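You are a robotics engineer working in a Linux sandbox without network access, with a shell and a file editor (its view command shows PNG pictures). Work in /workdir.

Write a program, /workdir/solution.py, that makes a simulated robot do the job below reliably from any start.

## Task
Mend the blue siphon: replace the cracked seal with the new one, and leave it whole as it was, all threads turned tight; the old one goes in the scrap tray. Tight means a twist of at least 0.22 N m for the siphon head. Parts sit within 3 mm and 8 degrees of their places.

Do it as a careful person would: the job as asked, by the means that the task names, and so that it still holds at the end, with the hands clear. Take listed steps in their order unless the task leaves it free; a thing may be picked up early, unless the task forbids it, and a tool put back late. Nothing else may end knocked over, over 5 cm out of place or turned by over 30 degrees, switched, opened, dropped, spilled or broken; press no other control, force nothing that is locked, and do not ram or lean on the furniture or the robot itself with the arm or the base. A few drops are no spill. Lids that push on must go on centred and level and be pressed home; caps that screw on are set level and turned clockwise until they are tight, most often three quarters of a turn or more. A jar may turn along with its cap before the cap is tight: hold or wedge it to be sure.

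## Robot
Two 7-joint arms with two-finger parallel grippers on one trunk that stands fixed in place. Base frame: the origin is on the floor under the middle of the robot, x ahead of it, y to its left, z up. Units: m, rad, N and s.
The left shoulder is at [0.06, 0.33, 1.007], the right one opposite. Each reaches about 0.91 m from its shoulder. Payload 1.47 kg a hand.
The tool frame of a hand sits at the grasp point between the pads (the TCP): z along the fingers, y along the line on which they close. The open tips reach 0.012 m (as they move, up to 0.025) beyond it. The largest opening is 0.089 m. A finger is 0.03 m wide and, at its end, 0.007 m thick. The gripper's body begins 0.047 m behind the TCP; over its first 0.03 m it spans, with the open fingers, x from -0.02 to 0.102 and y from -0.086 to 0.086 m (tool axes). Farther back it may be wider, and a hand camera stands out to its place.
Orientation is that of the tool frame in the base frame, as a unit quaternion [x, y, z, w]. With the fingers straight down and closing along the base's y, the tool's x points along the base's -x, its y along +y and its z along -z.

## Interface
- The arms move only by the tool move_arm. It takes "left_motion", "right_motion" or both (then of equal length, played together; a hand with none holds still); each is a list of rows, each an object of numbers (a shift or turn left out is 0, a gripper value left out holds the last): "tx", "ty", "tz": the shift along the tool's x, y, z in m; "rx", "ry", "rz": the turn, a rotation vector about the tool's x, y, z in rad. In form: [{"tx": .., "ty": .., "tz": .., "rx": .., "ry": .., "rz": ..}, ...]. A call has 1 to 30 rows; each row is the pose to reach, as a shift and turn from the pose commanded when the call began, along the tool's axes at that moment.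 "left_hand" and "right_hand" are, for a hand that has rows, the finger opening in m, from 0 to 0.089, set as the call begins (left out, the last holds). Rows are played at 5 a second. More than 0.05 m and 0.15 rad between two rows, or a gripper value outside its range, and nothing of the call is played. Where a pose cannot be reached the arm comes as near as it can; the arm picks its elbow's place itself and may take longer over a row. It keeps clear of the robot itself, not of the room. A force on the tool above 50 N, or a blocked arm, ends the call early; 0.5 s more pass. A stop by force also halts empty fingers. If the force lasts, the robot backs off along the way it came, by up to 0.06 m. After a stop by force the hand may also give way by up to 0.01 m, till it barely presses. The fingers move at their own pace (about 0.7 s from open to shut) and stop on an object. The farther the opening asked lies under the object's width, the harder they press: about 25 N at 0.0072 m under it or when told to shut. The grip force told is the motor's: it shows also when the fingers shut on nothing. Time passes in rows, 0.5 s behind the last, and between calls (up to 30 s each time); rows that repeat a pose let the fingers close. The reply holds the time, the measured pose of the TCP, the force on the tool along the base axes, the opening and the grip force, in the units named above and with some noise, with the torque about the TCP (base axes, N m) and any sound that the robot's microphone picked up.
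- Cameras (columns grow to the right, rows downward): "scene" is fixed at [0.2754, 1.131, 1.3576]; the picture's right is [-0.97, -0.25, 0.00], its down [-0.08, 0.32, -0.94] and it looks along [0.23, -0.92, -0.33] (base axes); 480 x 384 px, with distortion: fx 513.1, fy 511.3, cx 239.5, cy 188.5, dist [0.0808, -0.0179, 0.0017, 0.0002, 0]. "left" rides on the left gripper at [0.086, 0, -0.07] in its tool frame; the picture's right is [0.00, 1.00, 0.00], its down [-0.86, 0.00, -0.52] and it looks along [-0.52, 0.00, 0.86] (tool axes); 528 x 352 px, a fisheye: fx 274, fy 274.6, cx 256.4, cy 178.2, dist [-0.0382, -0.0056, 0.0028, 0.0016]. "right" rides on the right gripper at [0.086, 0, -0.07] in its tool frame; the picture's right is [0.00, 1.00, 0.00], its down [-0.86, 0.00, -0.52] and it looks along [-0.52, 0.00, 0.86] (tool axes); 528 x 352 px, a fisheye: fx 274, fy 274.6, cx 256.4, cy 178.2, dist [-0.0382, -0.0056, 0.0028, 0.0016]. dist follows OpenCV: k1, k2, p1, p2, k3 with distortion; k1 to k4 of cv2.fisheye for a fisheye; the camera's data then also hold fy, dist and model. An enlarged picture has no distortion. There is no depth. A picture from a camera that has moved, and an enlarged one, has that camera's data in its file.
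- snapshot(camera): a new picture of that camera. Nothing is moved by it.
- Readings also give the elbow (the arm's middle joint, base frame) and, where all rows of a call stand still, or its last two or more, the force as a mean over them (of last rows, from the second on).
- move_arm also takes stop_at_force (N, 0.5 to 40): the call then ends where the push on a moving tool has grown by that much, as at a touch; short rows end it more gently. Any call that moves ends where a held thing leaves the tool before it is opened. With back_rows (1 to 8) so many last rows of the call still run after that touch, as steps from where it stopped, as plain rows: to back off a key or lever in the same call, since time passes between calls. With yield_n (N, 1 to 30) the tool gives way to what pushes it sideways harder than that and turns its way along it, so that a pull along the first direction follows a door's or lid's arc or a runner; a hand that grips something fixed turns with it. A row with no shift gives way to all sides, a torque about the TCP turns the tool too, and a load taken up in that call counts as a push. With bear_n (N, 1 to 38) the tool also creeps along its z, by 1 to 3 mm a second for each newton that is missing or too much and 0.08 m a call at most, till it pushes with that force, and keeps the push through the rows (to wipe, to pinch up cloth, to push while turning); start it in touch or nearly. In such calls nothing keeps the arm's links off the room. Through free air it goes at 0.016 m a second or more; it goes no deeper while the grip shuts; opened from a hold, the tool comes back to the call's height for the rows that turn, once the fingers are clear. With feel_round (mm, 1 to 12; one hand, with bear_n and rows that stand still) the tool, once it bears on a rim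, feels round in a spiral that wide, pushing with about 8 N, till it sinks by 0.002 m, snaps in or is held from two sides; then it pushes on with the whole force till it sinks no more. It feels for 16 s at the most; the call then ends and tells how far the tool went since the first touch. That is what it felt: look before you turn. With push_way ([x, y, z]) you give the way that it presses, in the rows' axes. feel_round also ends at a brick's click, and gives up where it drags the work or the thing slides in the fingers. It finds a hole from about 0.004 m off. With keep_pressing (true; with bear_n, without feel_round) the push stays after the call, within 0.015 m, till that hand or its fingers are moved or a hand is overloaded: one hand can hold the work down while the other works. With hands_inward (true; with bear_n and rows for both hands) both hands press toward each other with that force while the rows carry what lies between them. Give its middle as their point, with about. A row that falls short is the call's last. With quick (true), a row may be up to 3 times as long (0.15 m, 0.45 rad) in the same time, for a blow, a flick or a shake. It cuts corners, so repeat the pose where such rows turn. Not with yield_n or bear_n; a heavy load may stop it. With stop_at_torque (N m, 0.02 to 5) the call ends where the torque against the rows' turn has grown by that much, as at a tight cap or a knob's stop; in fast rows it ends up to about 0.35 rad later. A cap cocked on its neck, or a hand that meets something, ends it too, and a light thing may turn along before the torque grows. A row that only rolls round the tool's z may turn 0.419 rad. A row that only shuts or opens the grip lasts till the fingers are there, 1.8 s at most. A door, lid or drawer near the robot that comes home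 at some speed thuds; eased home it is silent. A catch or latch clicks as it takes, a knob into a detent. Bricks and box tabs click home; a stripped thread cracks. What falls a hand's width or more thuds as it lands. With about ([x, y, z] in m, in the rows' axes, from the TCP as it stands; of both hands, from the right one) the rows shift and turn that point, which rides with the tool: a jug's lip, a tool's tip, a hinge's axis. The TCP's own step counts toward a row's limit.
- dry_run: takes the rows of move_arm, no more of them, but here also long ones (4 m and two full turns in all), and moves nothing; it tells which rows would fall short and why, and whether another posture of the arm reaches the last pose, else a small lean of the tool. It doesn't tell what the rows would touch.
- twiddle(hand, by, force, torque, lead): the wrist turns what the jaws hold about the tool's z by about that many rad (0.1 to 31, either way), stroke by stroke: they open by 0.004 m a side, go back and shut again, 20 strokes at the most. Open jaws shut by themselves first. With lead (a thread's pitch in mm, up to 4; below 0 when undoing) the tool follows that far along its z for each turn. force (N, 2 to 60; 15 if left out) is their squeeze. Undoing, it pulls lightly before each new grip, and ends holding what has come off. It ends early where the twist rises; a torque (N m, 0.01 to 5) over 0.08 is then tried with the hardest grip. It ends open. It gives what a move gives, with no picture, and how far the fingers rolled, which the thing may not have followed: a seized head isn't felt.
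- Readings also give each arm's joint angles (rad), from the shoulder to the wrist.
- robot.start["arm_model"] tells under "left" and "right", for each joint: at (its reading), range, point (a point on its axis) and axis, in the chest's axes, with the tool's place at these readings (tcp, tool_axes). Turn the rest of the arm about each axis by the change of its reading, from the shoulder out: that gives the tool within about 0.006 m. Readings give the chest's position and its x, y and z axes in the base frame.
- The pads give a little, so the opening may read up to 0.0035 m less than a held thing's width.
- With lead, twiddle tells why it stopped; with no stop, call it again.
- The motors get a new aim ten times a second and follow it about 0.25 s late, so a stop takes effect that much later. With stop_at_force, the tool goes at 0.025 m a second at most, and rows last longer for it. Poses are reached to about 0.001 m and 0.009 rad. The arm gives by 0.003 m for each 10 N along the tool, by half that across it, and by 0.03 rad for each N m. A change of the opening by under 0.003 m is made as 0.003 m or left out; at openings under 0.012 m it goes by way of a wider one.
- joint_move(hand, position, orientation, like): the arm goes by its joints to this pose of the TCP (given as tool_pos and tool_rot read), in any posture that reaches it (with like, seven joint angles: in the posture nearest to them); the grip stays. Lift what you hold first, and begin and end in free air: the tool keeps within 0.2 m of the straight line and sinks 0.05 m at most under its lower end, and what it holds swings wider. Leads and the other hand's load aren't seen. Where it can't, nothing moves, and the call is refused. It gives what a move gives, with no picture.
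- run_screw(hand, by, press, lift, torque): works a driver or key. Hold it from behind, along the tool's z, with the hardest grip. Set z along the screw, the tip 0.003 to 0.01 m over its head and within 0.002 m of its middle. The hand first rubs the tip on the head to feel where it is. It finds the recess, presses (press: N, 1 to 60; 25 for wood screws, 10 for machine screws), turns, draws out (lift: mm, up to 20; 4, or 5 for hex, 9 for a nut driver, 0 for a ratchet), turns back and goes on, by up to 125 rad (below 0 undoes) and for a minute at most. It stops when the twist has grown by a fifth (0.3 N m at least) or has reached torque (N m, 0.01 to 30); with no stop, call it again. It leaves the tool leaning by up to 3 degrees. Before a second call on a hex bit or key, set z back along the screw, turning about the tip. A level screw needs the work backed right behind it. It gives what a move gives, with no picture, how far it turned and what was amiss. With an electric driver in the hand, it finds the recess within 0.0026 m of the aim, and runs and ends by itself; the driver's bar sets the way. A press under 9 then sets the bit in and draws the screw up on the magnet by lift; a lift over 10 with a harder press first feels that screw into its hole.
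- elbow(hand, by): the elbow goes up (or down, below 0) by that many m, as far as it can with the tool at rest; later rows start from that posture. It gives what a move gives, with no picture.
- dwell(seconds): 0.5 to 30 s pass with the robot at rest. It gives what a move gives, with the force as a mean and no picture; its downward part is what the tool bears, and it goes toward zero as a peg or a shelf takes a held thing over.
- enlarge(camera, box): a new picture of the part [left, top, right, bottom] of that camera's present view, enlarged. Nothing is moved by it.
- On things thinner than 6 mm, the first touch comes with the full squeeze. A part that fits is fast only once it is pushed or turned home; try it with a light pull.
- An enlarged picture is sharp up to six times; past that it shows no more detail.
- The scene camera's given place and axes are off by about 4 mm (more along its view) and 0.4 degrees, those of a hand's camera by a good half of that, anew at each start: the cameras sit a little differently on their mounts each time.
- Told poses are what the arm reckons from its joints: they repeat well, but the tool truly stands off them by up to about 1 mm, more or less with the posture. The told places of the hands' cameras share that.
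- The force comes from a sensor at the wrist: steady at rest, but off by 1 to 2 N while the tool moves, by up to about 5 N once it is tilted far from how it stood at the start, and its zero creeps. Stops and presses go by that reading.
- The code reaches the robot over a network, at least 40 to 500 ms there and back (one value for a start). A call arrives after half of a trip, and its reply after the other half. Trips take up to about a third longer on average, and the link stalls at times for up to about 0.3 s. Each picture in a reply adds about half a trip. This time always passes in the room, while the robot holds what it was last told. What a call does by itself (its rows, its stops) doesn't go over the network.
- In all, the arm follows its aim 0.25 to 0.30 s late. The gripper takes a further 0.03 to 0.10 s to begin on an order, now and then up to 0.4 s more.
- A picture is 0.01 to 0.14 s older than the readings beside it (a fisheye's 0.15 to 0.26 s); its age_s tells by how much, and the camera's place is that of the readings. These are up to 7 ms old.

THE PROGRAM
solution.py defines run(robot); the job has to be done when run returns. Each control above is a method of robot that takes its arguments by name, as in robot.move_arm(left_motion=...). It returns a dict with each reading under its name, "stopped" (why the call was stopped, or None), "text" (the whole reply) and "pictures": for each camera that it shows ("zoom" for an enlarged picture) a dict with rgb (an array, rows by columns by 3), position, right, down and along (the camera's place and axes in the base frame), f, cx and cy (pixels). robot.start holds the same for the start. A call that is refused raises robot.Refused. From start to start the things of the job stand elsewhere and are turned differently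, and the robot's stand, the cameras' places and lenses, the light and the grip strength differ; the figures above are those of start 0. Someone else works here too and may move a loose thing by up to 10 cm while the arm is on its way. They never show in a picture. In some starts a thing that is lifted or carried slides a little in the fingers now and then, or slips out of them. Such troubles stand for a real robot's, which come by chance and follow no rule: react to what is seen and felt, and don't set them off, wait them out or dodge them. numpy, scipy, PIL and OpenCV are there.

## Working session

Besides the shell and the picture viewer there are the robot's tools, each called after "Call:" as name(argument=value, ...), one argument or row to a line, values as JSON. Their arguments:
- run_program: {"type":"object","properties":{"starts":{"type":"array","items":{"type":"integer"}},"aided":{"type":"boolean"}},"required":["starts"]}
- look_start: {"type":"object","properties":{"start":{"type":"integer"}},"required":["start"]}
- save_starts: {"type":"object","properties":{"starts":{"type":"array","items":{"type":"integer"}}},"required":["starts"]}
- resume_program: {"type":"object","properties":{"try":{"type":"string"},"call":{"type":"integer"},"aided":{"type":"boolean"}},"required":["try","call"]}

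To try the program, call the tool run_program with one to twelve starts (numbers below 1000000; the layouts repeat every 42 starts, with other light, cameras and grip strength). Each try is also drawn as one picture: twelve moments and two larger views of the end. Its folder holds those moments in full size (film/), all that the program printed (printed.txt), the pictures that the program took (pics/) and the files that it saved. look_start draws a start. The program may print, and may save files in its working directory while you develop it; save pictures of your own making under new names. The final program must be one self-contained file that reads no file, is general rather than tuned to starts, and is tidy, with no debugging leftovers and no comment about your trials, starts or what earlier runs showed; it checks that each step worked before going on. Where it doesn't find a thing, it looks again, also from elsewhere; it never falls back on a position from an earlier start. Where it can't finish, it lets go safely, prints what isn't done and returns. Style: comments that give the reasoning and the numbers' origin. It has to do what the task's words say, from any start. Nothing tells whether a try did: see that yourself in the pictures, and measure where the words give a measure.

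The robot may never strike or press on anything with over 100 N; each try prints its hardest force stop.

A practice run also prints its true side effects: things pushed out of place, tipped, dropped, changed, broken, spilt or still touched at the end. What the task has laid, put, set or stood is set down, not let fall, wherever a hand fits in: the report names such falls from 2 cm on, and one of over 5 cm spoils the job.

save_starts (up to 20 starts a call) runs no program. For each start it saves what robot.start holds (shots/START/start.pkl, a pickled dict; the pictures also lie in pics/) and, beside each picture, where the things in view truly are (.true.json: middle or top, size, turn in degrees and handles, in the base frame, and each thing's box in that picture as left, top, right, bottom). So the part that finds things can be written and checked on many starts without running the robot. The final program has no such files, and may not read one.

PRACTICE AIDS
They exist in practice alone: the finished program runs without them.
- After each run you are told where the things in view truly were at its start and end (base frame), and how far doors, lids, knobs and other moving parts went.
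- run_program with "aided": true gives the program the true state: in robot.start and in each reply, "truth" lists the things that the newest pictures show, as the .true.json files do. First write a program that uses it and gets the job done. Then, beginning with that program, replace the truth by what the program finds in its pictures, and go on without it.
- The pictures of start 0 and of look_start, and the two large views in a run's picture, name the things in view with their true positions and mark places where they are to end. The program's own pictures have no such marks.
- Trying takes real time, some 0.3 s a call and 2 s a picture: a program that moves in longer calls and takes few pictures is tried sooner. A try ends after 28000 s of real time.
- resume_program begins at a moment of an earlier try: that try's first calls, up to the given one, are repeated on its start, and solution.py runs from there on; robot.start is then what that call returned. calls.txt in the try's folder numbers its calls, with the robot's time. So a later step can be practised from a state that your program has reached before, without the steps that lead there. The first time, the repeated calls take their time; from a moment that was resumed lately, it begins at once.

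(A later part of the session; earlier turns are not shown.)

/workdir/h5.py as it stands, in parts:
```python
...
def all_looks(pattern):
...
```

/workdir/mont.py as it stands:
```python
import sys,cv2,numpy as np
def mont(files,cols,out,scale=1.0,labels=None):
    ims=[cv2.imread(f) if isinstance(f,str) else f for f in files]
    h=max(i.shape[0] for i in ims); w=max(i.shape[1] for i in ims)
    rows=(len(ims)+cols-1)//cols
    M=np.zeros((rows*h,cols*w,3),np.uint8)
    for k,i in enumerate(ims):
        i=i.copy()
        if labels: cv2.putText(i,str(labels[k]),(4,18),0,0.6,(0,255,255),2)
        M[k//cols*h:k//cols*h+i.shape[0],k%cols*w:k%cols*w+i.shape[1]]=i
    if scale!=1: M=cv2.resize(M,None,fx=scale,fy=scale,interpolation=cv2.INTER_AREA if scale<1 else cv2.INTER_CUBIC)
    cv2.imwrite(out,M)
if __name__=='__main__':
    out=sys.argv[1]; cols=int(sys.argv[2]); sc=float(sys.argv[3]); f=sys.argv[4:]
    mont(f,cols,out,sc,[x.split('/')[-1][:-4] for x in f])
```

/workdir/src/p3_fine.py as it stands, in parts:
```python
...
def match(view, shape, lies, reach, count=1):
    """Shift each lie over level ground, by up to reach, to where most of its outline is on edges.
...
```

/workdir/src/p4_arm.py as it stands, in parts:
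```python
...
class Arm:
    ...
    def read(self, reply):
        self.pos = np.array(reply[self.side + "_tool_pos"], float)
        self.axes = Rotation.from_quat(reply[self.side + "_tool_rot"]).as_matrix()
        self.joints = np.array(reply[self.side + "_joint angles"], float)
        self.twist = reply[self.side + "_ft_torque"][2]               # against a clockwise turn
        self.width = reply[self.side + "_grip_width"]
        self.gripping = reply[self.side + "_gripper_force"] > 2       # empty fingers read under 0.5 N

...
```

```bash
cd /workdir && cat src/p2_view.py src/p4_arm.py
```

```text
# ---------------------------------------------------------------------------------------------------------
# Pictures
# ---------------------------------------------------------------------------------------------------------
# Hue range (degrees) and saturation range of each paint. Sun and shade change a paint's brightness tenfold
# but these only a little, so brightness is left out.
PAINTS = {
    "red": (-20, 21, 0.60, 1.0),
    "yellow": (33, 57, 0.60, 1.0),
    "flask": (198, 234, 0.66, 1.0),
    "table": (183, 226, 0.20, 0.66),
    "bluish": (160, 240, 0.11, 1.0),        # either of the last two, even in glare
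}


def paint_mask(rgb, paint):
    hue, saturation, value = cv2.split(cv2.cvtColor(rgb.astype(np.float32) / 255, cv2.COLOR_RGB2HSV))
    low, high, pale, deep = PAINTS[paint]
    # Below 4 % of full brightness the grain decides the hue.
    return ((hue - low) % 360 <= high - low) & (saturation >= pale) & (saturation <= deep) & (value > 0.04)


class View:
    """A picture with its camera. shift corrects the camera's told place."""

    def __init__(self, picture, shift=(0.0, 0.0, 0.0)):
        self.picture = picture
        self.rgb = np.asarray(picture["rgb"])
        self.position = np.array(picture["position"], float) + shift
        u, _, vt = np.linalg.svd(np.array([picture["right"], picture["down"], picture["along"]], float).T)
        self.axes = u @ vt

    def project(self, points):
        """Pixels of points; those behind the camera come out far outside the picture."""
        x, y, z = np.moveaxis((np.asarray(points, float) - self.position) @ self.axes, -1, 0)
        model, k = self.picture.get("model"), self.picture.get("dist")
        if model == "fisheye":
            r = np.hypot(x, y) + 1e-12
            t = np.arctan2(r, z)
            scale = t * (1 + k[0] * t**2 + k[1] * t**4 + k[2] * t**6 + k[3] * t**8) / r
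            u, v, valid = x * scale, y * scale, t < 1.0          # the lens goes black beyond 1 rad
        else:
            valid = z > 0.5 * np.hypot(x, y)
            u, v = x / np.where(valid, z, 1), y / np.where(valid, z, 1)
            if model == "radial":
                r2 = u * u + v * v
                gain = 1 + k[0] * r2 + k[1] * r2**2 + k[4] * r2**3
                u, v = (u * gain + 2 * k[2] * u * v + k[3] * (r2 + 2 * u * u),
                        v * gain + k[2] * (r2 + 2 * v * v) + 2 * k[3] * u * v)
        f = self.picture["f"]
        pixels = np.stack([f * u + self.picture["cx"], self.picture.get("fy", f) * v + self.picture["cy"]], -1)
        return np.where(valid[..., None], pixels, -1e3)

    def sees(self, points):
        pixels = self.project(points)
        return ((pixels >= 0) & (pixels <= np.array(self.rgb.shape[1::-1]) - 1)).all(-1)

    def sample(self, points, image=None):
        """Values of the picture, or of an image made from it, at a 2-d array of points; 0 where unseen."""
        image = self.rgb if image is None else image
        pixels = self.project(points).astype(np.float32)
        return cv2.remap(image.astype(np.float32), pixels[..., 0], pixels[..., 1], cv2.INTER_LINEAR)

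    def share(self, paint, points):
        return self.sample(points, paint_mask(self.rgb, paint))


def square(centre, half, cell):
    """Ground coordinates of a square of cells: x grows along the first index, y along the second."""
    steps = np.arange(-half, half + cell / 2, cell)
    return np.stack(np.meshgrid(centre[0] + steps, centre[1] + steps, indexing="ij"), -1)


def ring_mean(image, inner, outer, cell):
    """For each cell, the image's mean between two distances from it."""
    distance = np.linalg.norm(square((0, 0), np.ceil(outer / cell) * cell, cell), axis=-1)
    kernel = ((distance >= inner) & (distance <= outer)).astype(np.float32)
    return cv2.filter2D(image.astype(np.float32), -1, kernel / kernel.sum(), borderType=cv2.BORDER_CONSTANT)


def peak(score, cells):
    index = np.unravel_index(np.argmax(score), score.shape)
    return cells[index], float(score[index])


# ---------------------------------------------------------------------------------------------------------
# Finding things from afar. Each view is laid onto level planes; a thing lies where the views agree.
# ---------------------------------------------------------------------------------------------------------
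CELL = 0.004
FIELD = square((0.58, 0.0), 0.42, CELL)         # all of the table that the arms can reach


def spot_flask(views):
    """The flask's axis: deep blue fills its body in every view, and ends at its sides."""
    score = np.zeros(FIELD.shape[:2])
    for view in views:
        blue = paint_mask(view.rgb, "flask")
        away = FIELD - view.position[:2]
        across = away[..., ::-1] * [-1, 1] / (np.linalg.norm(away, axis=-1, keepdims=True) + 1e-9)
        weights = {-0.055: -0.5, -0.03: 1, 0.0: 1, 0.03: 1, 0.055: -0.5}
        heights = (0.03, 0.05, 0.07, 0.09)
        seen = sum(weight * view.sample(at(FIELD + offset * across, TABLE + z), blue)
                   for offset, weight in weights.items() for z in heights) / (3 * len(heights))
        # The root favours a place that all views support over one that a single view fills.
        score += np.sqrt(np.clip(seen, 0, 1))
    place, best = peak(cv2.GaussianBlur(score, (0, 0), 1.5), FIELD)
    return place if best > 1.15 else None


def bare_table(views, flask):
    """Cells that show the table's paint in a view that isn't looking at them through the flask."""
    votes = np.zeros(FIELD.shape[:2])
    for view in views:
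        hidden = np.zeros(votes.shape, bool)
        for z in np.arange(0.0, 0.14, 0.02):
            crossing = FIELD + (view.position[:2] - FIELD) * z / (view.position[2] - TABLE)
            hidden |= np.linalg.norm(crossing - flask, axis=-1) < FLASK_RADIUS + 0.008
        votes += (view.share("table", at(FIELD, TABLE)) > 0.5) & ~hidden
    bare = cv2.morphologyEx((votes > 0).astype(np.uint8), cv2.MORPH_OPEN, np.ones((3, 3), np.uint8))
    labels = cv2.connectedComponents(bare, connectivity=4)[1]
    around = labels[(np.linalg.norm(FIELD - flask, axis=-1) < 0.15) & (bare > 0)]
    return labels == np.bincount(around).argmax() if around.size else bare > 0


def inland(bare):
    """For each cell, how far it lies inside the table's edge."""
    table = cv2.fillConvexPoly(np.zeros(bare.shape, np.uint8), cv2.convexHull(cv2.findNonZero(np.uint8(bare))), 1)
    return cv2.distanceTransform(table, cv2.DIST_L2, 5) * CELL


def spot_board(bare):
    """The x of the instruction board's foot: behind it, only narrow strips of the table show."""
    widths = bare.sum(axis=1)
    rows = np.flatnonzero(widths > 0.4 * widths.max())
    return FIELD[rows[-1], 0, 0] - 0.02          # the board may stand askew by that much


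def spot_tray(views, bare):
    """The middle of the yellow tray, which is 0.1 wide and 0.028 high."""
    yellow = [view.share("yellow", at(FIELD, TABLE + 0.014)) for view in views]
    agreed = np.minimum(sum(yellow), 2) / 2
    score = ring_mean(agreed, 0, 0.05, CELL) - ring_mean(agreed, 0.07, 0.085, CELL)
    place, best = peak(score * (ring_mean(bare, 0.07, 0.1, CELL) > 0.2), FIELD)
    return place if best > 0.4 else None


def spot_new_seal(views, bare):
    """A red ring at table level, seen twice. The board's red drawings have no table around them."""
    scores = []
    for view in views:
        red = view.share("red", at(FIELD, TABLE + 0.016))
        scores.append(np.clip(ring_mean(red, 0, 0.017, CELL) - 2 * ring_mean(red, 0.028, 0.04, CELL), 0, 1))
    second = np.sort(scores, axis=0)[-2]
    place, best = peak(second * (ring_mean(bare, 0.05, 0.1, CELL) > 0.2), FIELD)
    return place if best > 0.3 else None


def dish_yaw(views, dish):
    """The turn of the square dish, to about a degree: four times the slope's bearing is the same on all sides."""
    ground = square(dish, 0.07, 0.001)
    distance = np.linalg.norm(ground - dish, axis=-1)
    rim = (distance > 0.034) & (distance < 0.058)
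    total = 0
    for view in views:
        dx, dy = np.gradient(cv2.GaussianBlur(view.share("table", at(ground, TABLE + 0.008)), (0, 0), 2))
        total += np.sum(((dx**2 + dy**2) * np.exp(4j * np.arctan2(dy, dx)))[rim])
    return np.angle(total) / 4


# ---------------------------------------------------------------------------------------------------------
# The arms
# ---------------------------------------------------------------------------------------------------------
# A pose of the TCP. At tilt 0 the fingers point down and the hand's camera looks along the bearing yaw;
# tilt leans the hand about the line on which the fingers close, so that a round part stays upright in them.
# At tilt -90 degrees the fingers are level and point along yaw, with the camera underneath.
# yaw is not wrapped, because the last joint has only one turn: it says which way round the wrist is wound.
Pose = namedtuple("Pose", "pos yaw tilt")

CAMERA = np.array([0.086, 0.0, -0.07])      # in the tool frame
ARM_SPAN = 0.648                            # shoulder to wrist at full stretch, by robot.start["arm_model"]
WRIST_BACK, WRIST_SIDE = 0.247, 0.076       # the wrist lies so far behind the TCP and beside the tool's axis
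ROW_TURN = 0.14                             # the rows' limit is 0.15 rad
FELL_SHORT = "the arm fell short"


def tool_axes(yaw, tilt=0.0):
    c, s = np.cos(yaw), np.sin(yaw)
    return np.array([[-c, -s, 0], [-s, c, 0], [0, 0, -1.0]]) @ Rotation.from_rotvec([0, tilt, 0]).as_matrix()


def raised(pose, by):
    return pose._replace(pos=pose.pos + by * UP)


def between(a, b, share):
    return Pose(*(x + (y - x) * share for x, y in zip(a, b)))


def tip_length(opening):
    """How far the finger tips reach beyond the TCP: they swing on links of 0.055, so 0.012 to 0.025."""
    return np.sqrt(0.055**2 - (opening / 2 - 0.009)**2) - 0.030


class Arm:
    """One arm, driven by poses in the base frame.

    Rows count from the pose last commanded, which no reply tells. So that pose is reckoned here (aim_pos,
    aim_axes), and drawn toward the measured one after each free move: the next move then makes up for
    what friction and rounding have left over.
    """

    def __init__(self, robot, side):
        self.robot, self.side = robot, side
        self.sign = 1 if side == "left" else -1
        self.shoulder = np.array([0.06, 0.33 * self.sign, 1.007])
        self.read(robot.start)
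        self.aim_pos, self.aim_axes = self.pos, self.axes
        self.opening = self.width
        self.pose = Pose(self.pos, self.wound(self.pos, self.measured_yaw(0.0)), 0.0)
        self.load = None            # the part in the fingers
        self.grip = None            # and how it lies in the tool frame
        self.camera_error = None    # tool frame; known once the camera has seen a thing from two sides

    def read(self, reply):
        self.pos = np.array(reply[self.side + "_tool_pos"], float)
        self.axes = Rotation.from_quat(reply[self.side + "_tool_rot"]).as_matrix()
        self.joints = np.array(reply[self.side + "_joint angles"], float)
        self.twist = reply[self.side + "_ft_torque"][2]               # against a clockwise turn
        self.width = reply[self.side + "_grip_width"]
        self.gripping = reply[self.side + "_gripper_force"] > 2       # empty fingers read under 0.5 N

    def measured_yaw(self, near):
        return near + wrap(yaw_of(self.axes) - near)

    def hold(self, part, lie):
        """Note a part as gripped. The pads have drawn it to the middle between them."""
        grip = Lie(self.axes.T @ (lie.foot - self.pos), self.axes.T @ lie.axes)
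        self.load, self.grip = part, grip.shifted([0, -middle(part, grip)[1], 0])

    def carried(self):
        return Lie(self.pos + self.axes @ self.grip.foot, self.axes @ self.grip.axes)

    def skew(self, tilt=0.0):
        """By how much the hand's yaw exceeds its load's, at this tilt."""
        return -yaw_of(tool_axes(0.0, tilt) @ self.grip.axes)

    def balls(self):
        """Balls that cover the hand and its load."""
        return np.vstack([hand_balls(self.opening)] + ([part_balls(self.load, self.grip)] if self.load else []))

    # What the arm can do ---------------------------------------------------------------------------------

    def yaw_range(self, pos, margin=20 * DEG):
        """The last joint stops where the camera comes round between the hand and the shoulder."""
        middle = bearing(pos - self.shoulder) + self.sign * np.pi
        return middle - np.pi + margin, middle + np.pi - margin

    def wound(self, pos, yaw):
        """The same yaw, as the wrist has to be wound for it."""
        middle = np.mean(self.yaw_range(pos))
        return middle + wrap(yaw - middle)

    def yaws_like(self, pos, yaw, step, margin=20 * DEG):
        """The yaws within that range that differ from this one by whole steps."""
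        low, high = self.yaw_range(pos, margin)
        return np.arange(low + (yaw - low) % step, high, step)

    def slack(self, pose):
        """How much farther the arm could stretch."""
        along = tool_axes(pose.yaw, pose.tilt)[:, 2]
        way = pose.pos - WRIST_BACK * along - self.shoulder
        lengthwise = way @ along
        return ARM_SPAN - np.hypot(lengthwise, np.linalg.norm(way - lengthwise * along) - WRIST_SIDE)

    def within_reach(self, pose):
        """The pose, drawn in toward the shoulder as far as the arm needs."""
        inward = at(heading(bearing(self.shoulder - pose.pos)), 0.0)
        for _ in range(3):
            pose = pose._replace(pos=pose.pos + inward * max(0.0, 0.006 - self.slack(pose)))
        return pose

    # Moving ----------------------------------------------------------------------------------------------

    def play(self, poses, opening=None, **options):
        """One call of move_arm through these poses. Returns why it stopped early, or None."""
        rows = [np.r_[self.aim_axes.T @ (pose.pos - self.aim_pos),
                      Rotation.from_matrix(self.aim_axes.T @ tool_axes(pose.yaw, pose.tilt)).as_rotvec()]
                for pose in poses]
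        options[self.side + "_motion"] = [dict(zip(("tx", "ty", "tz", "rx", "ry", "rz"), map(float, row)))
                                          for row in rows]
        if opening is not None:
            options[self.side + "_hand"] = self.opening = float(opening)
        reply = self.robot.move_arm(**options)
        self.read(reply)
        first, last = self.pose, poses[-1]
        stopped = reply["stopped"]
        if stopped or np.linalg.norm(self.pos - last.pos) > 0.008:
            yaw = self.measured_yaw((first.yaw + last.yaw) / 2)
            tilt = np.arctan2(self.axes[2, 0], -self.axes[2, 2])
            self.pose, self.aim_pos, self.aim_axes = Pose(self.pos, yaw, tilt), self.pos, self.axes
            stopped = stopped or FELL_SHORT
        else:
            self.pose, self.aim_pos, self.aim_axes = last, last.pos, tool_axes(last.yaw, last.tilt)
        if self.load and ("left the tool" in (stopped or "") or not self.gripping):
            raise Dropped(f"the {self.load.name} has slipped out of the fingers")
        return stopped

    def go(self, goal, step=0.035, free=True, opening=None, **options):
        """Go straight to a pose. free: nothing pushes on the tool, so its reading shows the aim's error."""
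        start = self.pose
        turn = np.hypot(goal.yaw - start.yaw, goal.tilt - start.tilt)
        count = int(np.ceil(max(np.linalg.norm(goal.pos - start.pos) / step, turn / ROW_TURN, 1e-9)))
        poses = [self.within_reach(between(start, goal, i / count)) for i in range(1, count)] + [goal]
        # 20 rows turn by less than half a turn, beyond which a rotation vector is ambiguous.
        size = int(np.ceil(count / np.ceil(count / (20 if turn > 2.8 else 30))))
        for first in range(0, count, size):
            stopped = self.play(poses[first:first + size], opening if first == 0 else None, **options)
            if stopped:
                return stopped
        if free:
            self.aim_pos = self.aim_pos + 0.6 * (self.pos - self.aim_pos)
            error = Rotation.from_matrix(self.axes @ self.aim_axes.T).as_rotvec()
            self.aim_axes = Rotation.from_rotvec(0.4 * error).as_matrix() @ self.aim_axes
        return None

    @property
    def twisted(self):
        """Joints 1 and 3 drift in opposite ways when the elbow passes over the shoulder. They end at 3.05,
        and in that posture reaching out by 0.15 m takes joint 1 another 0.7 rad on. The elbow is straight at
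        0.47; beyond that, it soon meets its end as the hand comes in."""
        return abs(self.joints[0]) > 2.3 or abs(self.joints[2]) > 2.9 or self.joints[3] < 0.47

    def untwist(self):
        """Swing into the plain posture, with shoulder, elbow and wrist in one upright plane. Needs free air."""
        pose = self.pose
        like = [-self.sign * bearing(pose.pos - self.shoulder), 0.4, 0.0, 1.6, 0.0, 1.3,
                self.sign * (pose.yaw - np.mean(self.yaw_range(pose.pos)))]
        turn = Rotation.from_matrix(tool_axes(pose.yaw, pose.tilt))
        self.read(self.robot.joint_move(hand=self.side, position=pose.pos.tolist(),
                                        orientation=turn.as_quat().tolist(), like=np.array(like).tolist()))
        self.aim_pos, self.aim_axes = self.pos, self.axes

    def fingers(self, opening):
        """Set the opening with the arm at rest; the fingers need up to 1.1 s, four rows and the pause after."""
        self.opening = float(opening)
        order = {self.side + "_motion": [dict(tx=0.0)] * 4, self.side + "_hand": self.opening}
        for _ in range(2):          # a jolt may stop the call, and the fingers with it
            reply = self.robot.move_arm(**order)
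            self.read(reply)
            if not reply["stopped"]:
                break
            self.aim_pos, self.aim_axes = self.pos, self.axes

    def press(self, push, turn=0.0, **options):
        """Bear down with this force, then turn under it. The tool stays wherever that leaves it."""
        shares = (0, 0, 0) + (0, 0, 1 / 3, 2 / 3, 1) * bool(turn)
        options[self.side + "_motion"] = [dict(rz=-turn * share) for share in shares]
        self.read(self.robot.move_arm(bear_n=push, **options))
        self.pose = self.pose._replace(pos=self.pos, yaw=self.measured_yaw(self.pose.yaw))
        self.aim_pos, self.aim_axes = self.pos, self.axes

    # Looking ---------------------------------------------------------------------------------------------

    def camera_shift(self):
        return np.zeros(3) if self.camera_error is None else self.axes @ self.camera_error

    def steady(self):
        """A picture is up to 0.26 s older than its readings, and the arm creeps on for about a second."""
        self.read(self.robot.dwell(seconds=0.8))

    def snapshot(self):
        self.steady()
        return View(self.robot.snapshot(camera=self.side)["pictures"][self.side], self.camera_shift())

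    def close_up(self, point, radius):
        """An enlarged picture of a ball about this point."""
        lens = dict(self.robot.start["pictures"][self.side])
        # The camera looks 31 degrees inward from the fingers' direction.
        mount = np.array([[0, -0.856, -0.517], [1, 0, 0], [0, -0.517, 0.856]])
        lens["position"] = self.pos + self.axes @ CAMERA
        lens["right"], lens["down"], lens["along"] = (self.axes @ mount).T
        view = View(lens)
        if not view.sees(point):
            return self.snapshot()
        half = max(lens["f"] * radius / np.linalg.norm(point - view.position), 40)
        size = np.array(view.rgb.shape[1::-1])
        box = np.r_[np.maximum(view.project(point) - half, 0), np.minimum(view.project(point) + half, size)]
        self.steady()
        reply = self.robot.enlarge(camera=self.side, box=[float(edge) for edge in box])
        return View(reply["pictures"]["zoom"], self.camera_shift())


# ---------------------------------------------------------------------------------------------------------
# Room for the hand
# ---------------------------------------------------------------------------------------------------------
Column = namedtuple("Column", "xy radius bottom top")

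# Balls (x, y, z, radius in the tool frame) that cover the camera with its strut, the body and the wrist.
BODY_BALLS = [(*CAMERA, 0.026), (0.06, 0, -0.105, 0.02), (-0.045, 0, -0.13, 0.028), (0, 0, -0.2, 0.05),
              (0, 0, -0.25, 0.05)] + [(0, y, z, 0.042) for y in (-0.018, 0.018) for z in (-0.1, -0.15)]


def hand_balls(opening, tips=True):
    """Balls that cover the hand; without tips, only what lies behind the fingers."""
    balls = BODY_BALLS + [(0, side * (opening / 2 + 0.022), -0.06, 0.022) for side in (-1, 1)]
    if tips:
        for side in (-1, 1):
            balls.append((0, side * (opening / 2 + 0.012), -0.015, 0.017))
            balls += [(x, side * (opening / 2 + 0.005), tip_length(opening) - 0.008, 0.008) for x in (-0.008, 0.008)]
    return np.array(balls, float)


def part_balls(part, lie):
    """Balls that cover a part. The head's lever and spout stand out by 0.06, on opposite sides."""
    balls = np.array([(0, 0, part.radius, part.radius)])
    if part is HEAD:
        balls = np.array([(0, 0, 0.026, 0.031), (0, 0, 0.045, 0.026)]
                         + [(x, 0, z, 0.018) for x in (-0.045, 0.045) for z in (0.037, 0.062)])
    return np.c_[lie.place(balls[:, :3]), balls[:, 3]]


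def clearance(poses, balls, columns, board):
    """For each pose, the least gap between the balls and the columns or the instruction board."""
    centres = np.array([pose.pos + balls[:, :3] @ tool_axes(pose.yaw, pose.tilt).T for pose in poses])
    # The board's foot runs across the table at x = board; it leans back by more than 25 degrees.
    gaps = (board - centres[..., 0]) * np.cos(25 * DEG) + (centres[..., 2] - TABLE) * np.sin(25 * DEG)
    for column in columns:
        beside = np.linalg.norm(centres[..., :2] - column.xy, axis=-1) - column.radius
        over = np.maximum(centres[..., 2] - column.top, column.bottom - centres[..., 2])
        outside = np.hypot(np.maximum(beside, 0), np.maximum(over, 0))
        gaps = np.minimum(gaps, outside + np.minimum(np.maximum(beside, over), 0))
    return (gaps - balls[:, 3]).min(axis=1)
```

```bash
cd /workdir && cat dev.py | head -60; cat h31.py; ls runs/077_start190/pics | sed -n 1,12p; ls runs/077_start190/pics | wc -l; cat src/x_drop.py
```

```text
import numpy as np
from scipy.spatial.transform import Rotation as Rot
np.set_printoptions(precision=4,suppress=True,linewidth=200)
def down(yaw):
    c,s=np.cos(yaw),np.sin(yaw)
    return np.array([[-c,-s,0],[-s,c,0],[0,0,-1.]])
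def level(az,pitch=0.0):
    z=np.array([np.cos(az)*np.cos(pitch),np.sin(az)*np.cos(pitch),-np.sin(pitch)]); y=np.array([-np.sin(az),np.cos(az),0])
    return np.array([np.cross(y,z),y,z]).T
class B:
    q=False
    def __init__(s,robot):
        s.r=robot; s.last=robot.start; s.truth={}; s.note(robot.start); s.cmd={h:s.pose(h) for h in ('left','right')}
    def note(s,r):
        if 'left_tool_pos' in r: s.last=r
        for t in r.get('truth',[]): s.truth[t['name']]=t
        return r
    def pose(s,h):
        return np.array(s.last[h+'_tool_pos']),Rot.from_quat(s.last[h+'_tool_rot']).as_matrix()
    def show(s,h,tag=''):
        r=s.last;p,R=s.pose(h)
        print(tag,h[0],r['time'],p,'yaw %.1f'%np.degrees(np.arctan2(-R[0,1],R[1,1])),'err',((p-s.cmd[h][0])*1000).round(1),(Rot.from_matrix(R@s.cmd[h][1].T).as_rotvec()*1000).round(0),'F',r[h+'_contact_force'],'T',r[h+'_ft_torque'],'w',r[h+'_grip_width'],r[h+'_gripper_force'],*(['q',r[h+'_joint angles']] if s.q else []),(r['stopped'] or '')[:90],[k for k in r if "joints allow" not in k and not k.startswith(('left_','right_','chest','time','stopped','text','truth','pictures','arm_model'))])
    def rows(s,h,rows,w=None,tag='',**kw):
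        a={h+'_motion':[dict(zip(('tx','ty','tz','rx','ry','rz'),map(float,x))) for x in rows]}
        if w is not None: a[h+'_hand']=float(w)
        r=s.note(s.r.move_arm(**a,**kw))
        p0,R0=s.cmd[h]; x=np.array(rows[-1],float); p,R=s.pose(h)
        if r['stopped'] or any('reach' in k for k in r) or 'bear_n' in kw or 'yield_n' in kw:
            d=R0@x[:3]; rv=x[3:]
            if r['stopped'] and 'bear_n' not in kw and np.linalg.norm(d)>0.004:
                f=(p-p0)@d/(d@d); s.cmd[h]=(p0+d*f,R0@Rot.from_rotvec(rv*f).as_matrix())
            else: s.cmd[h]=(p,R)
        else: s.cmd[h]=(p0+R0@x[:3],R0@Rot.from_rotvec(x[3:]).as_matrix())
        s.show(h,tag); return r
    def go(s,h,pos=None,R=None,w=None,step=0.04,rstep=0.14,tag='go',**kw):
        p0,R0=s.cmd[h]
        if pos is None: pos=p0
        if R is None: R=R0
        d=R0.T@(np.array(pos)-p0); rv=Rot.from_matrix(R0.T@R).as_rotvec()
        n=max(1,int(np.ceil(max(np.linalg.norm(d)/step,np.linalg.norm(rv)/rstep))))
        n=min(n,30)
        return s.rows(h,[np.r_[d,rv]*(i+1)/n for i in range(n)],w,tag,**kw)
    def roll(s,h,a,dz=0,rstep=0.2,w=None,**kw):
        n=int(np.ceil(abs(a)/rstep))
        return s.rows(h,[np.array([0,0,dz,0,0,a])*(i+1)/n for i in range(n)],w,'roll',**kw)
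    def grip(s,h,w,n=4): return s.rows(h,[np.zeros(6)]*n,w,'grip')
    def snap(s,c): return s.note(s.r.snapshot(camera=c))
    def zoom(s,c,box): return s.note(s.r.enlarge(camera=c,box=[float(x) for x in box]))
    def pr(s):
        for t in s.truth.values():
            if t['name'].split()[-1] in ('seal','valve','head','flask'): print('   ',t['name'],t.get('centre',t.get('top')),t['size'],t['yaw'],t.get('tilt'),t.get('foot_top_z'))
def zoom_at(b,cam,P,r):
    pic=b.snap(cam)['pictures'][cam]
    q=(np.array(P)-pic['position']); d=np.linalg.norm(q)
    px=project(pic,P); h=max(pic['f']*r/d,30)
    H,W=pic['rgb'].shape[:2]
    return b.zoom(cam,[max(0,px[0]-h),max(0,px[1]-h),min(W,px[0]+h),min(H,px[1]+h)])
def axes(c):
    A=np.array([c['right'],c['down'],c['along']],float).T
    u,_,vt=np.linalg.svd(A); return u@vt
import pickle,glob,numpy as np,cv2,time
from solution import *
for f in sorted(glob.glob('runs/07[6-9]_start*/hand_*.pkl')):
    d=pickle.load(open(f,'rb')); v=View(d['pic'],d['shift']); lie=Lie(*d['lie']); t=d['truth']['siphon head']
    out=[]; lever = (v.position - lie.foot) @ lie.axes[:, 0] < 0
    for e,dz in ((0,0),(-15,.004),(7,.002),(25,.011),(-44,.019)):
        l=Lie(lie.foot+dz*UP,Rotation.from_rotvec(e*DEG*UP).as_matrix()@lie.axes)
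        turn,sh=head_turn(v,{"red":LEVER},l,RISE); out.append('%5.1f q%.2f |'%(turn/DEG+e,sh))
    print(f.split('start')[1][:4],'L' if lever else 'S','true %5.1f'%(wrap(t['yaw']*DEG-yaw_of(lie.axes))/DEG),*out)
000_left.json
000_left.png
000_right.json
000_right.png
000_scene.json
000_scene.png
008_zoom.json
008_zoom.png
013_zoom.json
013_zoom.png
019_zoom.json
019_zoom.png
372


# ======== experiment: let parts fall from carrying height ========
RNG, TODO = [], {}
_play = Arm.play
def play(self, poses, opening=None, **options):
    part = self.load
    if part and not options and part.name in TODO and len(poses) >= 4 and poses[-1].pos[2] > 0.93 and self.pose.pos[2] < 0.86 + 0.2 * (part is OLD_SEAL) and apart(poses[-1].pos, JOB[0].flask) > 0.06:
        del TODO[part.name]
        k = int(RNG[0].integers(len(poses) // 2, len(poses)))
        _play(self, poses[:k])
        self.robot.say("=== drop", part.name, self.pos * 1000)
        try: _play(self, poses[k:], self.width + 0.003)
        except Dropped: raise
        self.fingers(self.width + 0.006)
        raise Dropped("let go")
    return _play(self, poses, opening, **options)
Arm.play = play
JOB = []
_survey = Bench.survey
def survey(self):
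    JOB.append(self); RNG.append(np.random.default_rng(int(abs(self.robot.start["left_tool_pos"][0]) * 1e4)))
    TODO.update({n: 1 for n in ("head", "valve", "new seal", "cracked seal")}); _survey(self)
Bench.survey = survey
_recover = Job.recover
def recover(self):
    part = next(a.load for a in self.arms if a.load)
    try: _recover(self)
    finally:
        t = self.robot.truth.get(TRUE_NAME[part.name], {})
        l = self.lies.get(part)
        print("drop", part.name, self.robot.n, t.get("centre"), t.get("tilt"), "| seen", l and np.round(middle(part, l) * 1000), l and round(np.arccos(np.clip(l.axes[2, 2], -1, 1)) / DEG))
Job.recover = recover
```

```bash
cd /workdir && P=runs/077_start190/pics; python3 mont.py m1.png 5 0.5 $P/{321,324,337,340,343,346,398,532,613,643,646,652,655,659,665,686,695,698,702,736}_zoom.png
```

```text
[ WARN:0@0.017] global loadsave.cpp:275 findDecoder imread_('runs/077_start190/pics/324_zoom.png'): can't open/read file: check file path/integrity
[ WARN:0@0.017] global loadsave.cpp:275 findDecoder imread_('runs/077_start190/pics/337_zoom.png'): can't open/read file: check file path/integrity
[ WARN:0@0.017] global loadsave.cpp:275 findDecoder imread_('runs/077_start190/pics/340_zoom.png'): can't open/read file: check file path/integrity
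[ WARN:0@0.017] global loadsave.cpp:275 findDecoder imread_('runs/077_start190/pics/343_zoom.png'): can't open/read file: check file path/integrity
[ WARN:0@0.017] global loadsave.cpp:275 findDecoder imread_('runs/077_start190/pics/346_zoom.png'): can't open/read file: check file path/integrity
[ WARN:0@0.017] global loadsave.cpp:275 findDecoder imread_('runs/077_start190/pics/398_zoom.png'): can't open/read file: check file path/integrity
[ WARN:0@0.017] global loadsave.cpp:275 findDecoder imread_('runs/077_start190/pics/532_zoom.png'): can't open/read file: check file path/integrity
[ WARN:0@0.017] global loadsave.cpp:275 findDecoder imread_('runs/077_start190/pics/613_zoom.png'): can't open/read file: check file path/integrity
[ WARN:0@0.034] global loadsave.cpp:275 findDecoder imread_('runs/077_start190/pics/652_zoom.png'): can't open/read file: check file path/integrity
[ WARN:0@0.034] global loadsave.cpp:275 findDecoder imread_('runs/077_start190/pics/655_zoom.png'): can't open/read file: check file path/integrity
[ WARN:0@0.042] global loadsave.cpp:275 findDecoder imread_('runs/077_start190/pics/665_zoom.png'): can't open/read file: check file path/integrity
[ WARN:0@0.050] global loadsave.cpp:275 findDecoder imread_('runs/077_start190/pics/695_zoom.png'): can't open/read file: check file path/integrity
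[ WARN:0@0.050] global loadsave.cpp:275 findDecoder imread_('runs/077_start190/pics/698_zoom.png'): can't open/read file: check file path/integrity
[ WARN:0@0.050] global loadsave.cpp:275 findDecoder imread_('runs/077_start190/pics/702_zoom.png'): can't open/read file: check file path/integrity
Traceback (most recent call last):
  File "/workdir/mont.py", line 15, in <module>
    mont(f,cols,out,sc,[x.split('/')[-1][:-4] for x in f])
    ~~~~^^^^^^^^^^^^^^^^^^^^^^^^^^^^^^^^^^^^^^^^^^^^^^^^^^
  File "/workdir/mont.py", line 4, in mont
    h=max(i.shape[0] for i in ims); w=max(i.shape[1] for i in ims)
  File "/workdir/mont.py", line 4, in <genexpr>
    h=max(i.shape[0] for i in ims); w=max(i.shape[1] for i in ims)
          ^^^^^^^
AttributeError: 'NoneType' object has no attribute 'shape'
```

View /workdir/m1.png

```text
The path /workdir/m1.png does not exist. Please provide a valid path.
```

```bash
cd /workdir && ls runs/077_start190/pics | grep png | sed 's/_zoom.png//' | tr '\n' ' '; echo; sed -n 312,330p runs/077_start190/calls.txt | cut -c1-120; cat h28.py h29.py | head -60
```

```text
000_left.png 000_right.png 000_scene.png 008 013 019 023 029 037 054 070 085 100 115 146 151 154 167 173 179 188 192 197 200 203 213 224 227 231 235 244 255 260 266 282 285 289 292 310 316 321 331 345 351 354 366 369 373 376 379 383 387 390 394 397 400 403 407 410 413 416 422 427 430 433 437 440 443 446 450 453 456 459 463 466 469 472 476 480 484 487 491 494 497 500 507 510 514 520 524 528 531 535 539 544 547 550 554 557 560 563 566 571 575 579 582 586 590 595 601 606 611 615 619 622 626 629 632 635 639 643 646 649 653 656 659 662 666 670 673 676 680 683 686 691 694 710 714 717 720 723 727 733 736 755 758 761 764 767 771 775 779 782 785 790 806 809 812 815 819 822 825 828 832 835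 838 841 845 848 852 855 858 861 867 870 873 876 879 897 900 903 906 915 920 926 928_right.png 
312 671.1 s move_arm
313 673.8 s move_arm
314 676.0 s move_arm
315 678.2 s move_arm
316 680.4 s move_arm
317 682.1 s dwell
318 682.5 s enlarge
319 691.8 s move_arm
320 693.5 s dwell
321 693.9 s enlarge
322 703.2 s move_arm
323 704.9 s dwell
324 705.4 s enlarge
325 719.4 s move_arm
326 721.1 s dwell
327 721.5 s enlarge
328 730.8 s move_arm
329 732.5 s dwell
330 733.0 s enlarge
import os; os.environ['OMP_NUM_THREADS']='1'
from h5 import *
cv2.setNumThreads(1)
def one(l):
    v=view_of(l); g=Lie(np.array(l['guess']),np.array(l['gaxes'])); lie=recognise(v,VALVE,g,.025)
    if lie is None: return None
    inside = (lie.place(VALVE.corners()) + middle(VALVE, lie)) / 2
    sh=v.share("yellow", inside[None]).mean()
    hsv=cv2.cvtColor((v.sample(inside[None])/255).astype(np.float32),cv2.COLOR_RGB2HSV)[0]
    lv=levelled(v,VALVE,lie,floor_of(VALVE,g))
    return l['png'][5:],l['call'],bool(l['truth'] and apart(middle(VALVE,lv),l['truth']['centre'])<.008),round(float(sh),2),np.median(hsv,axis=0).round(2).tolist()
if __name__=='__main__':
    L=[l for l in all_looks('runs/065*')+all_looks('runs/07[0-3]*') if l['kind']=='valve']
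    S={}
    for l in L: S[(l['png'].split('/pics')[0],*np.round(np.array(l['cam'][:3])/.02))]=l
    with Pool() as P: R=[r for r in P.map(one,list(S.values()),4) if r]
    print(len(S),len(R))
    print('true lowest'); [print(r) for r in sorted([r for r in R if r[2]],key=lambda r:r[3])[:8]]
    print('false'); [print(r) for r in sorted([r for r in R if not r[2]],key=lambda r:r[3])]
import pickle,glob,numpy as np,cv2
from solution import *
def turn_in_hand(view, lie, dbg=False):
    lever = (view.position - lie.foot) @ lie.axes[:, 0] < 0
    half, ends = (6.8, [(-30, 0, 66.5), (-51, 0, 64)]) if lever else (5.2, [(38, 0, 52), (52, 0, 42)])
    across = np.add.outer([-half, half], [-0.7, 0.7]).reshape(4, 1, 1) * [0, 1, 0]
    points = (np.linspace(*ends, 12) + across) / 1000
    logs = cv2.GaussianBlur(np.log(view.rgb / 255 + 0.04), (0, 0), 1.0)
    fits = []
    for turn, slide in product(np.arange(-30, 31) * DEG, np.arange(0, 0.02, 0.003)):
        tones = view.sample(Lie(lie.foot - slide * UP, Rotation.from_rotvec(turn*UP).as_matrix() @ lie.axes).place(points), logs)
        steps = np.linalg.norm(tones[::2] - tones[1::2], axis=-1)
        fits.append((np.sqrt(steps).mean(axis=1).prod(), turn, slide))
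    best=max(fits)
    second=max(f for f in fits if abs(f[1]-best[1])>5*DEG)
    return best,second,lever
if __name__=='__main__':
  for f in sorted(glob.glob('runs/07[6-9]_start*/hand_*.pkl')):
    d=pickle.load(open(f,'rb')); v=View(d['pic'],d['shift']); lie=Lie(*d['lie']); t=d['truth']['siphon head']
    out=[]
    for e in (0,-15,15):
        l=Lie(lie.foot,Rotation.from_rotvec(e*DEG*UP).as_matrix()@lie.axes)
        b,s,lever=turn_in_hand(v,l); out.append('%5.1f %4.0f q%.2f 2nd %.2f@%3.0f |'%(b[1]/DEG+e,b[2]*1000,b[0],s[0],s[1]/DEG+e))
    print(f.split('start')[1][:4],'L' if lever else 'S','true %5.1f'%(wrap(t['yaw']*DEG-yaw_of(lie.axes))/DEG),'tilt',t.get('tilt'),((t['centre']-lie.place(.035*UP))@d['axes']*1000),*out)
```

```bash
cd /workdir && cat h5.py; cat > g1.py <<'E'
from h5 import *
from mont import mont
L=[l for l in all_looks('runs/077_start190') if l['kind']=='head']
want=[321,337,340,343,346,398,532,613,643,646,652,655,659,665,686,695,698,702,736,801]
S=[l for l in L if l['call'] in want]
mont([l['png'] for l in S],5,'m1.png',0.5,[l['call'] for l in S])
E
python3 g1.py
```

```text
from h1 import *
import glob,os
from multiprocessing import Pool
def tube(radius,*ends):
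    (x0,z0),(x1,z1)=ends; lean=np.arctan2(x1-x0,z1-z0)
    return Rotation.from_euler('y',lean).apply(turned((radius,0),(radius,np.hypot(x1-x0,z1-z0))))+np.array([x0,0,z0])/1000
FULL={"red":HEAD.shape["red"],"grey":HEAD.shape["grey"]+[turned((26,0),(26,20)),np.r_[tube(5,(20,52),(45,52)),tube(5,(48,49.5),(48.5,48.5))],tube(5,(48,49.5),(54.5,33.5))]}
def all_looks(pattern):
    out=[]
    for d in sorted(glob.glob(pattern)):
        if not os.path.exists(d+'/looks.json'): continue
        zs=sorted(glob.glob(d+'/pics/*_zoom.png'), key=lambda p:int(os.path.basename(p).split('_')[0]))
        cams=[np.array(json.load(open(z[:-4]+'.json'))['position']) for z in zs]; i=0
        for l in json.load(open(d+'/looks.json')):
            j=next((j for j in range(i,len(zs)) if np.allclose(cams[j],l['cam'],atol=2e-4)),None)
            if j is None: continue
            l['png']=zs[j]; i=j+1; out.append(l)
    return out
def view_of(l):
    v=load(l['png'])
    if l['b'] is not None: v.position=v.position+np.array(l['axes'])@l['b']
    return v
def one(l):
    v=view_of(l); g=Lie(np.array(l['guess']),np.array(l['gaxes'])); res=[]
    for shape in (HEAD.shape,FULL):
        lies=[resting(HEAD,middle(HEAD,g),floor_of(HEAD,g),yaw_of(g.axes)+y*DEG) for y in HEAD.yaws]
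        sc,r=match(v,shape,lies,.035)[0]
        s0,_=settle(v,shape,r,SLIDE,SPIN)
        s,lie=settle(v,shape,r,SLIDE,SPIN,RISE); dz=lie.foot[2]-g.foot[2]
        lie=levelled(v,HEAD,lie,floor_of(HEAD,g))
        res.append([sc,s0,s,dz*1000,*((lie.foot[:2]-l['truth']['centre'][:2])*1000),wrap(yaw_of(lie.axes)-l['truth']['yaw']*DEG)/DEG])
    return res
if __name__=='__main__':
    L=[l for l in all_looks('runs/060*') if l['kind']=='head' and l['truth'] and l['b'] is not None and apart(l['guess'],l['truth']['centre'])<.02]
    with Pool() as P: R=np.array(P.map(one,L))
    np.set_printoptions(precision=2)
    onf=np.array([l['guess'][2]>.8 for l in L])
    for m in (onf,~onf):
        print(m.sum())
        for k in (0,1): print(' min',R[m,k].min(0),'mean',R[m,k].mean(0),'sd',R[m,k].std(0))
        print(' diff',(R[m,1]-R[m,0]).mean(0),(R[m,1]-R[m,0]).std(0))
```

View /workdir/m1.png

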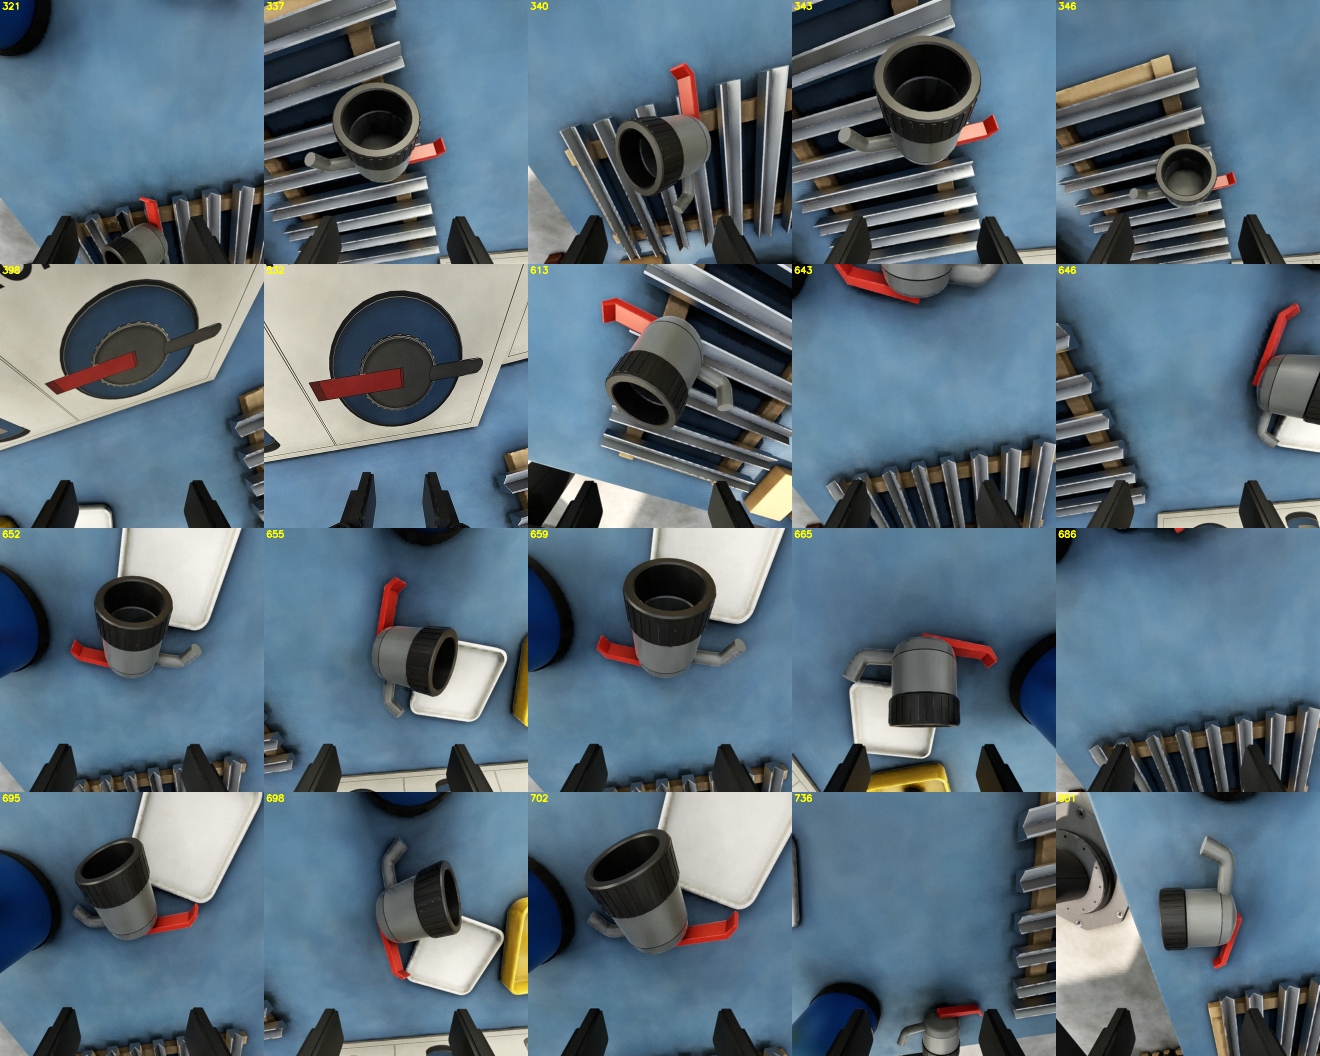

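```bash
cd /workdir && cat > g2.py <<'E'
import glob,re,numpy as np
np.set_printoptions(precision=1,suppress=True)
rows=[]
for d in sorted(glob.glob('runs/0[67]?_start*')):
    try: log=open(d+'/log.txt').read().split('\n'); mv=open(d+'/moves.txt').read().split('\n')
    except: continue
    n=[int(l.split()[0]) for l in log if 'set_head_on -> True' in l]
    if not n: continue
    n=n[-1]
    M={}
    for l in mv:
        m=re.match(r'(\d+) t\S+ (\w) n\d+ \[(.*?)\] yaw (\S+) tilt \S+ F\[(.*?)\] T\[(.*?)\] w(\S+) (\S+)',l)
        if m: M[int(m[1])]=dict(h=m[2],p=np.array(eval(m[3]))*1000,yaw=float(m[4]),F=np.array(eval(m[5])),T=eval(m[6]),w=float(m[7]),g=float(m[8]),l=l)
    felt='first touch' in M[n-1]['l']
    if not felt: continue
    shift=(M[n-1]['p']-M[n-2]['p'])[:2]
    K=[k for k in sorted(M) if k>n+5 and M[k]['h']==M[n]['h']]
    grips=[k for k in K if M[k]['g']>10 and k-1 in M and M[k-1]['g']<2]
    if not grips: continue
    dF=np.mean([M[k]['F']-M[k-1]['F'] for k in grips],axis=0)[:2]; dp=np.mean([M[k]['p']-M[k-1]['p'] for k in grips],axis=0)[:2]
    y=np.radians(M[grips[0]]['yaw']); e=np.array([-np.sin(y),np.cos(y)])
    rows.append((shift@e,dp@e,dF@e,np.linalg.norm(shift)))
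R=np.array(rows); print(len(R)); print(np.corrcoef(R.T).round(2)); print('slope',np.polyfit(R[:,0],R[:,1],1).round(2).tolist(),np.polyfit(R[:,0],R[:,2],1).round(2).tolist(),'sd',R.std(0)); print(np.sort(R[:,3]))
E
python3 g2.py
```

```text
71
[[ 1.  -0.6 -0.5 -0.5]
 [-0.6  1.   0.9  0.3]
 [-0.5  0.9  1.   0.3]
 [-0.5  0.3  0.3  1. ]]
slope [-0.3, -0.02] [-0.52, 0.01] sd [1.5 0.7 1.6 1.1]
[0.4 0.7 0.7 0.8 0.8 0.8 0.9 1.  1.  1.  1.1 1.1 1.1 1.2 1.2 1.3 1.3 1.3
 1.4 1.4 1.4 1.4 1.5 1.5 1.5 1.5 1.6 1.6 1.7 1.7 1.7 1.8 1.8 1.8 1.8 1.9
 1.9 1.9 2.  2.  2.  2.  2.  2.1 2.1 2.1 2.2 2.2 2.3 2.3 2.4 2.4 2.4 2.5
 2.5 2.5 2.6 2.7 2.8 2.8 3.  3.  3.2 3.4 3.4 3.4 3.5 3.8 4.1 4.7 7.9]
```

```bash
cd /workdir && cat h1.py | head -20; cat > g3.py <<'E'
from h5 import *
import collections
L=[l for l in all_looks('runs/0[4-7]*') if l['kind']=='head' and l['truth'] and (l['truth'].get('tilt') or 0)>40]
c=collections.Counter((l['png'].split('/')[1],tuple(l['truth']['centre']),l['truth']['tilt']) for l in L)
for k,v in c.items(): print(k,v)
print(L[0]['truth'])
E
python3 g3.py
```

```text
import json,sys,time
exec(open('src/p1_base.py').read()); exec(open('src/p2_view.py').read()); exec(open('src/p3_fine.py').read())
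np.set_printoptions(precision=1,suppress=True,linewidth=200)
def load(p):
    c=json.load(open(p[:-4]+'.json')); c['rgb']=cv2.imread(p)[:,:,::-1].copy(); return View(c)
if __name__=='__main__':
    shape={"red":HEAD.shape["red"],"grey":HEAD.shape["grey"]+[turned((26,0),(26,20))]}
    out=[]
    for n in (416,419):
        v=load(f'runs/061_start111/pics/{n}_zoom.png')
        lies=[]
        for spin in (70,-70,110,-110):
            for yaw in range(0,360,10):
                ax=Rotation.from_euler('zyz',[spin,92,yaw],degrees=True).as_matrix()
                lies.append(Lie(np.array([.67,-.22,.766])-ax[:,2]*.03,ax))
        t=time.time(); r=match(v,shape,lies,0.04); print(time.time()-t,[round(s,2) for s,l in r[:6]])
        s,l=settle(v,shape,r[0][1],np.eye(6)); print(s,l.foot*1000,Rotation.from_matrix(l.axes).as_euler('zyz',degrees=True))
        # head's x-z plane
        X,Z=np.meshgrid(np.arange(-70,70,.125),np.arange(80,-10,-.125))
        im=v.sample(l.place(np.stack([X,0*X,Z],-1)/1000)).astype(np.uint8).copy()
('062_start1001', (0.723, -0.207, 0.772), 142) 5
('062_start1001', (0.781, -0.107, 0.765), 93) 3
('062_start1001', (0.763, -0.102, 0.765), 93) 3
('062_start1002', (0.588, 0.128, 0.771), 141) 5
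('062_start1002', (0.688, 0.158, 0.765), 93) 5
('062_start1002', (0.67, 0.18, 0.765), 93) 6
('062_start1002', (0.616, -0.04, 0.765), 93) 5
('062_start1004', (0.497, -0.222, 0.765), 92) 5
('062_start1004', (0.557, -0.248, 0.765), 93) 4
('062_start1004', (0.562, -0.087, 0.772), 142) 5
('062_start1004', (0.689, -0.223, 0.765), 93) 5
('065_start1005', (0.855, -0.175, 0.77), 123) 6
('065_start1007', (0.534, 0.195, 0.772), 142) 5
('065_start1007', (0.458, 0.035, 0.765), 93) 5
('065_start1007', (0.44, 0.024, 0.765), 93) 4
('065_start1009', (0.682, -0.136, 0.765), 93) 5
('065_start1010', (0.375, 0.167, 0.025), 93) 30
('065_start1011', (0.177, 0.146, 0.07), 88) 14
('065_start1014', (0.665, -0.364, 0.798), 149) 8
('065_start1014', (0.665, -0.364, 0.798), 147) 1
('065_start1014', (0.663, -0.363, 0.797), 143) 1
('065_start1014', (0.663, -0.356, 0.798), 147) 15
('065_start1014', (0.661, -0.363, 0.797), 136) 1
{'name': 'siphon head', 'centre': [0.723, -0.207, 0.772], 'size': [0.117, 0.052, 0.07], 'yaw': 102.0, 'tilt': 142, 'foot_top_z': [0.722, 0.821]}
```

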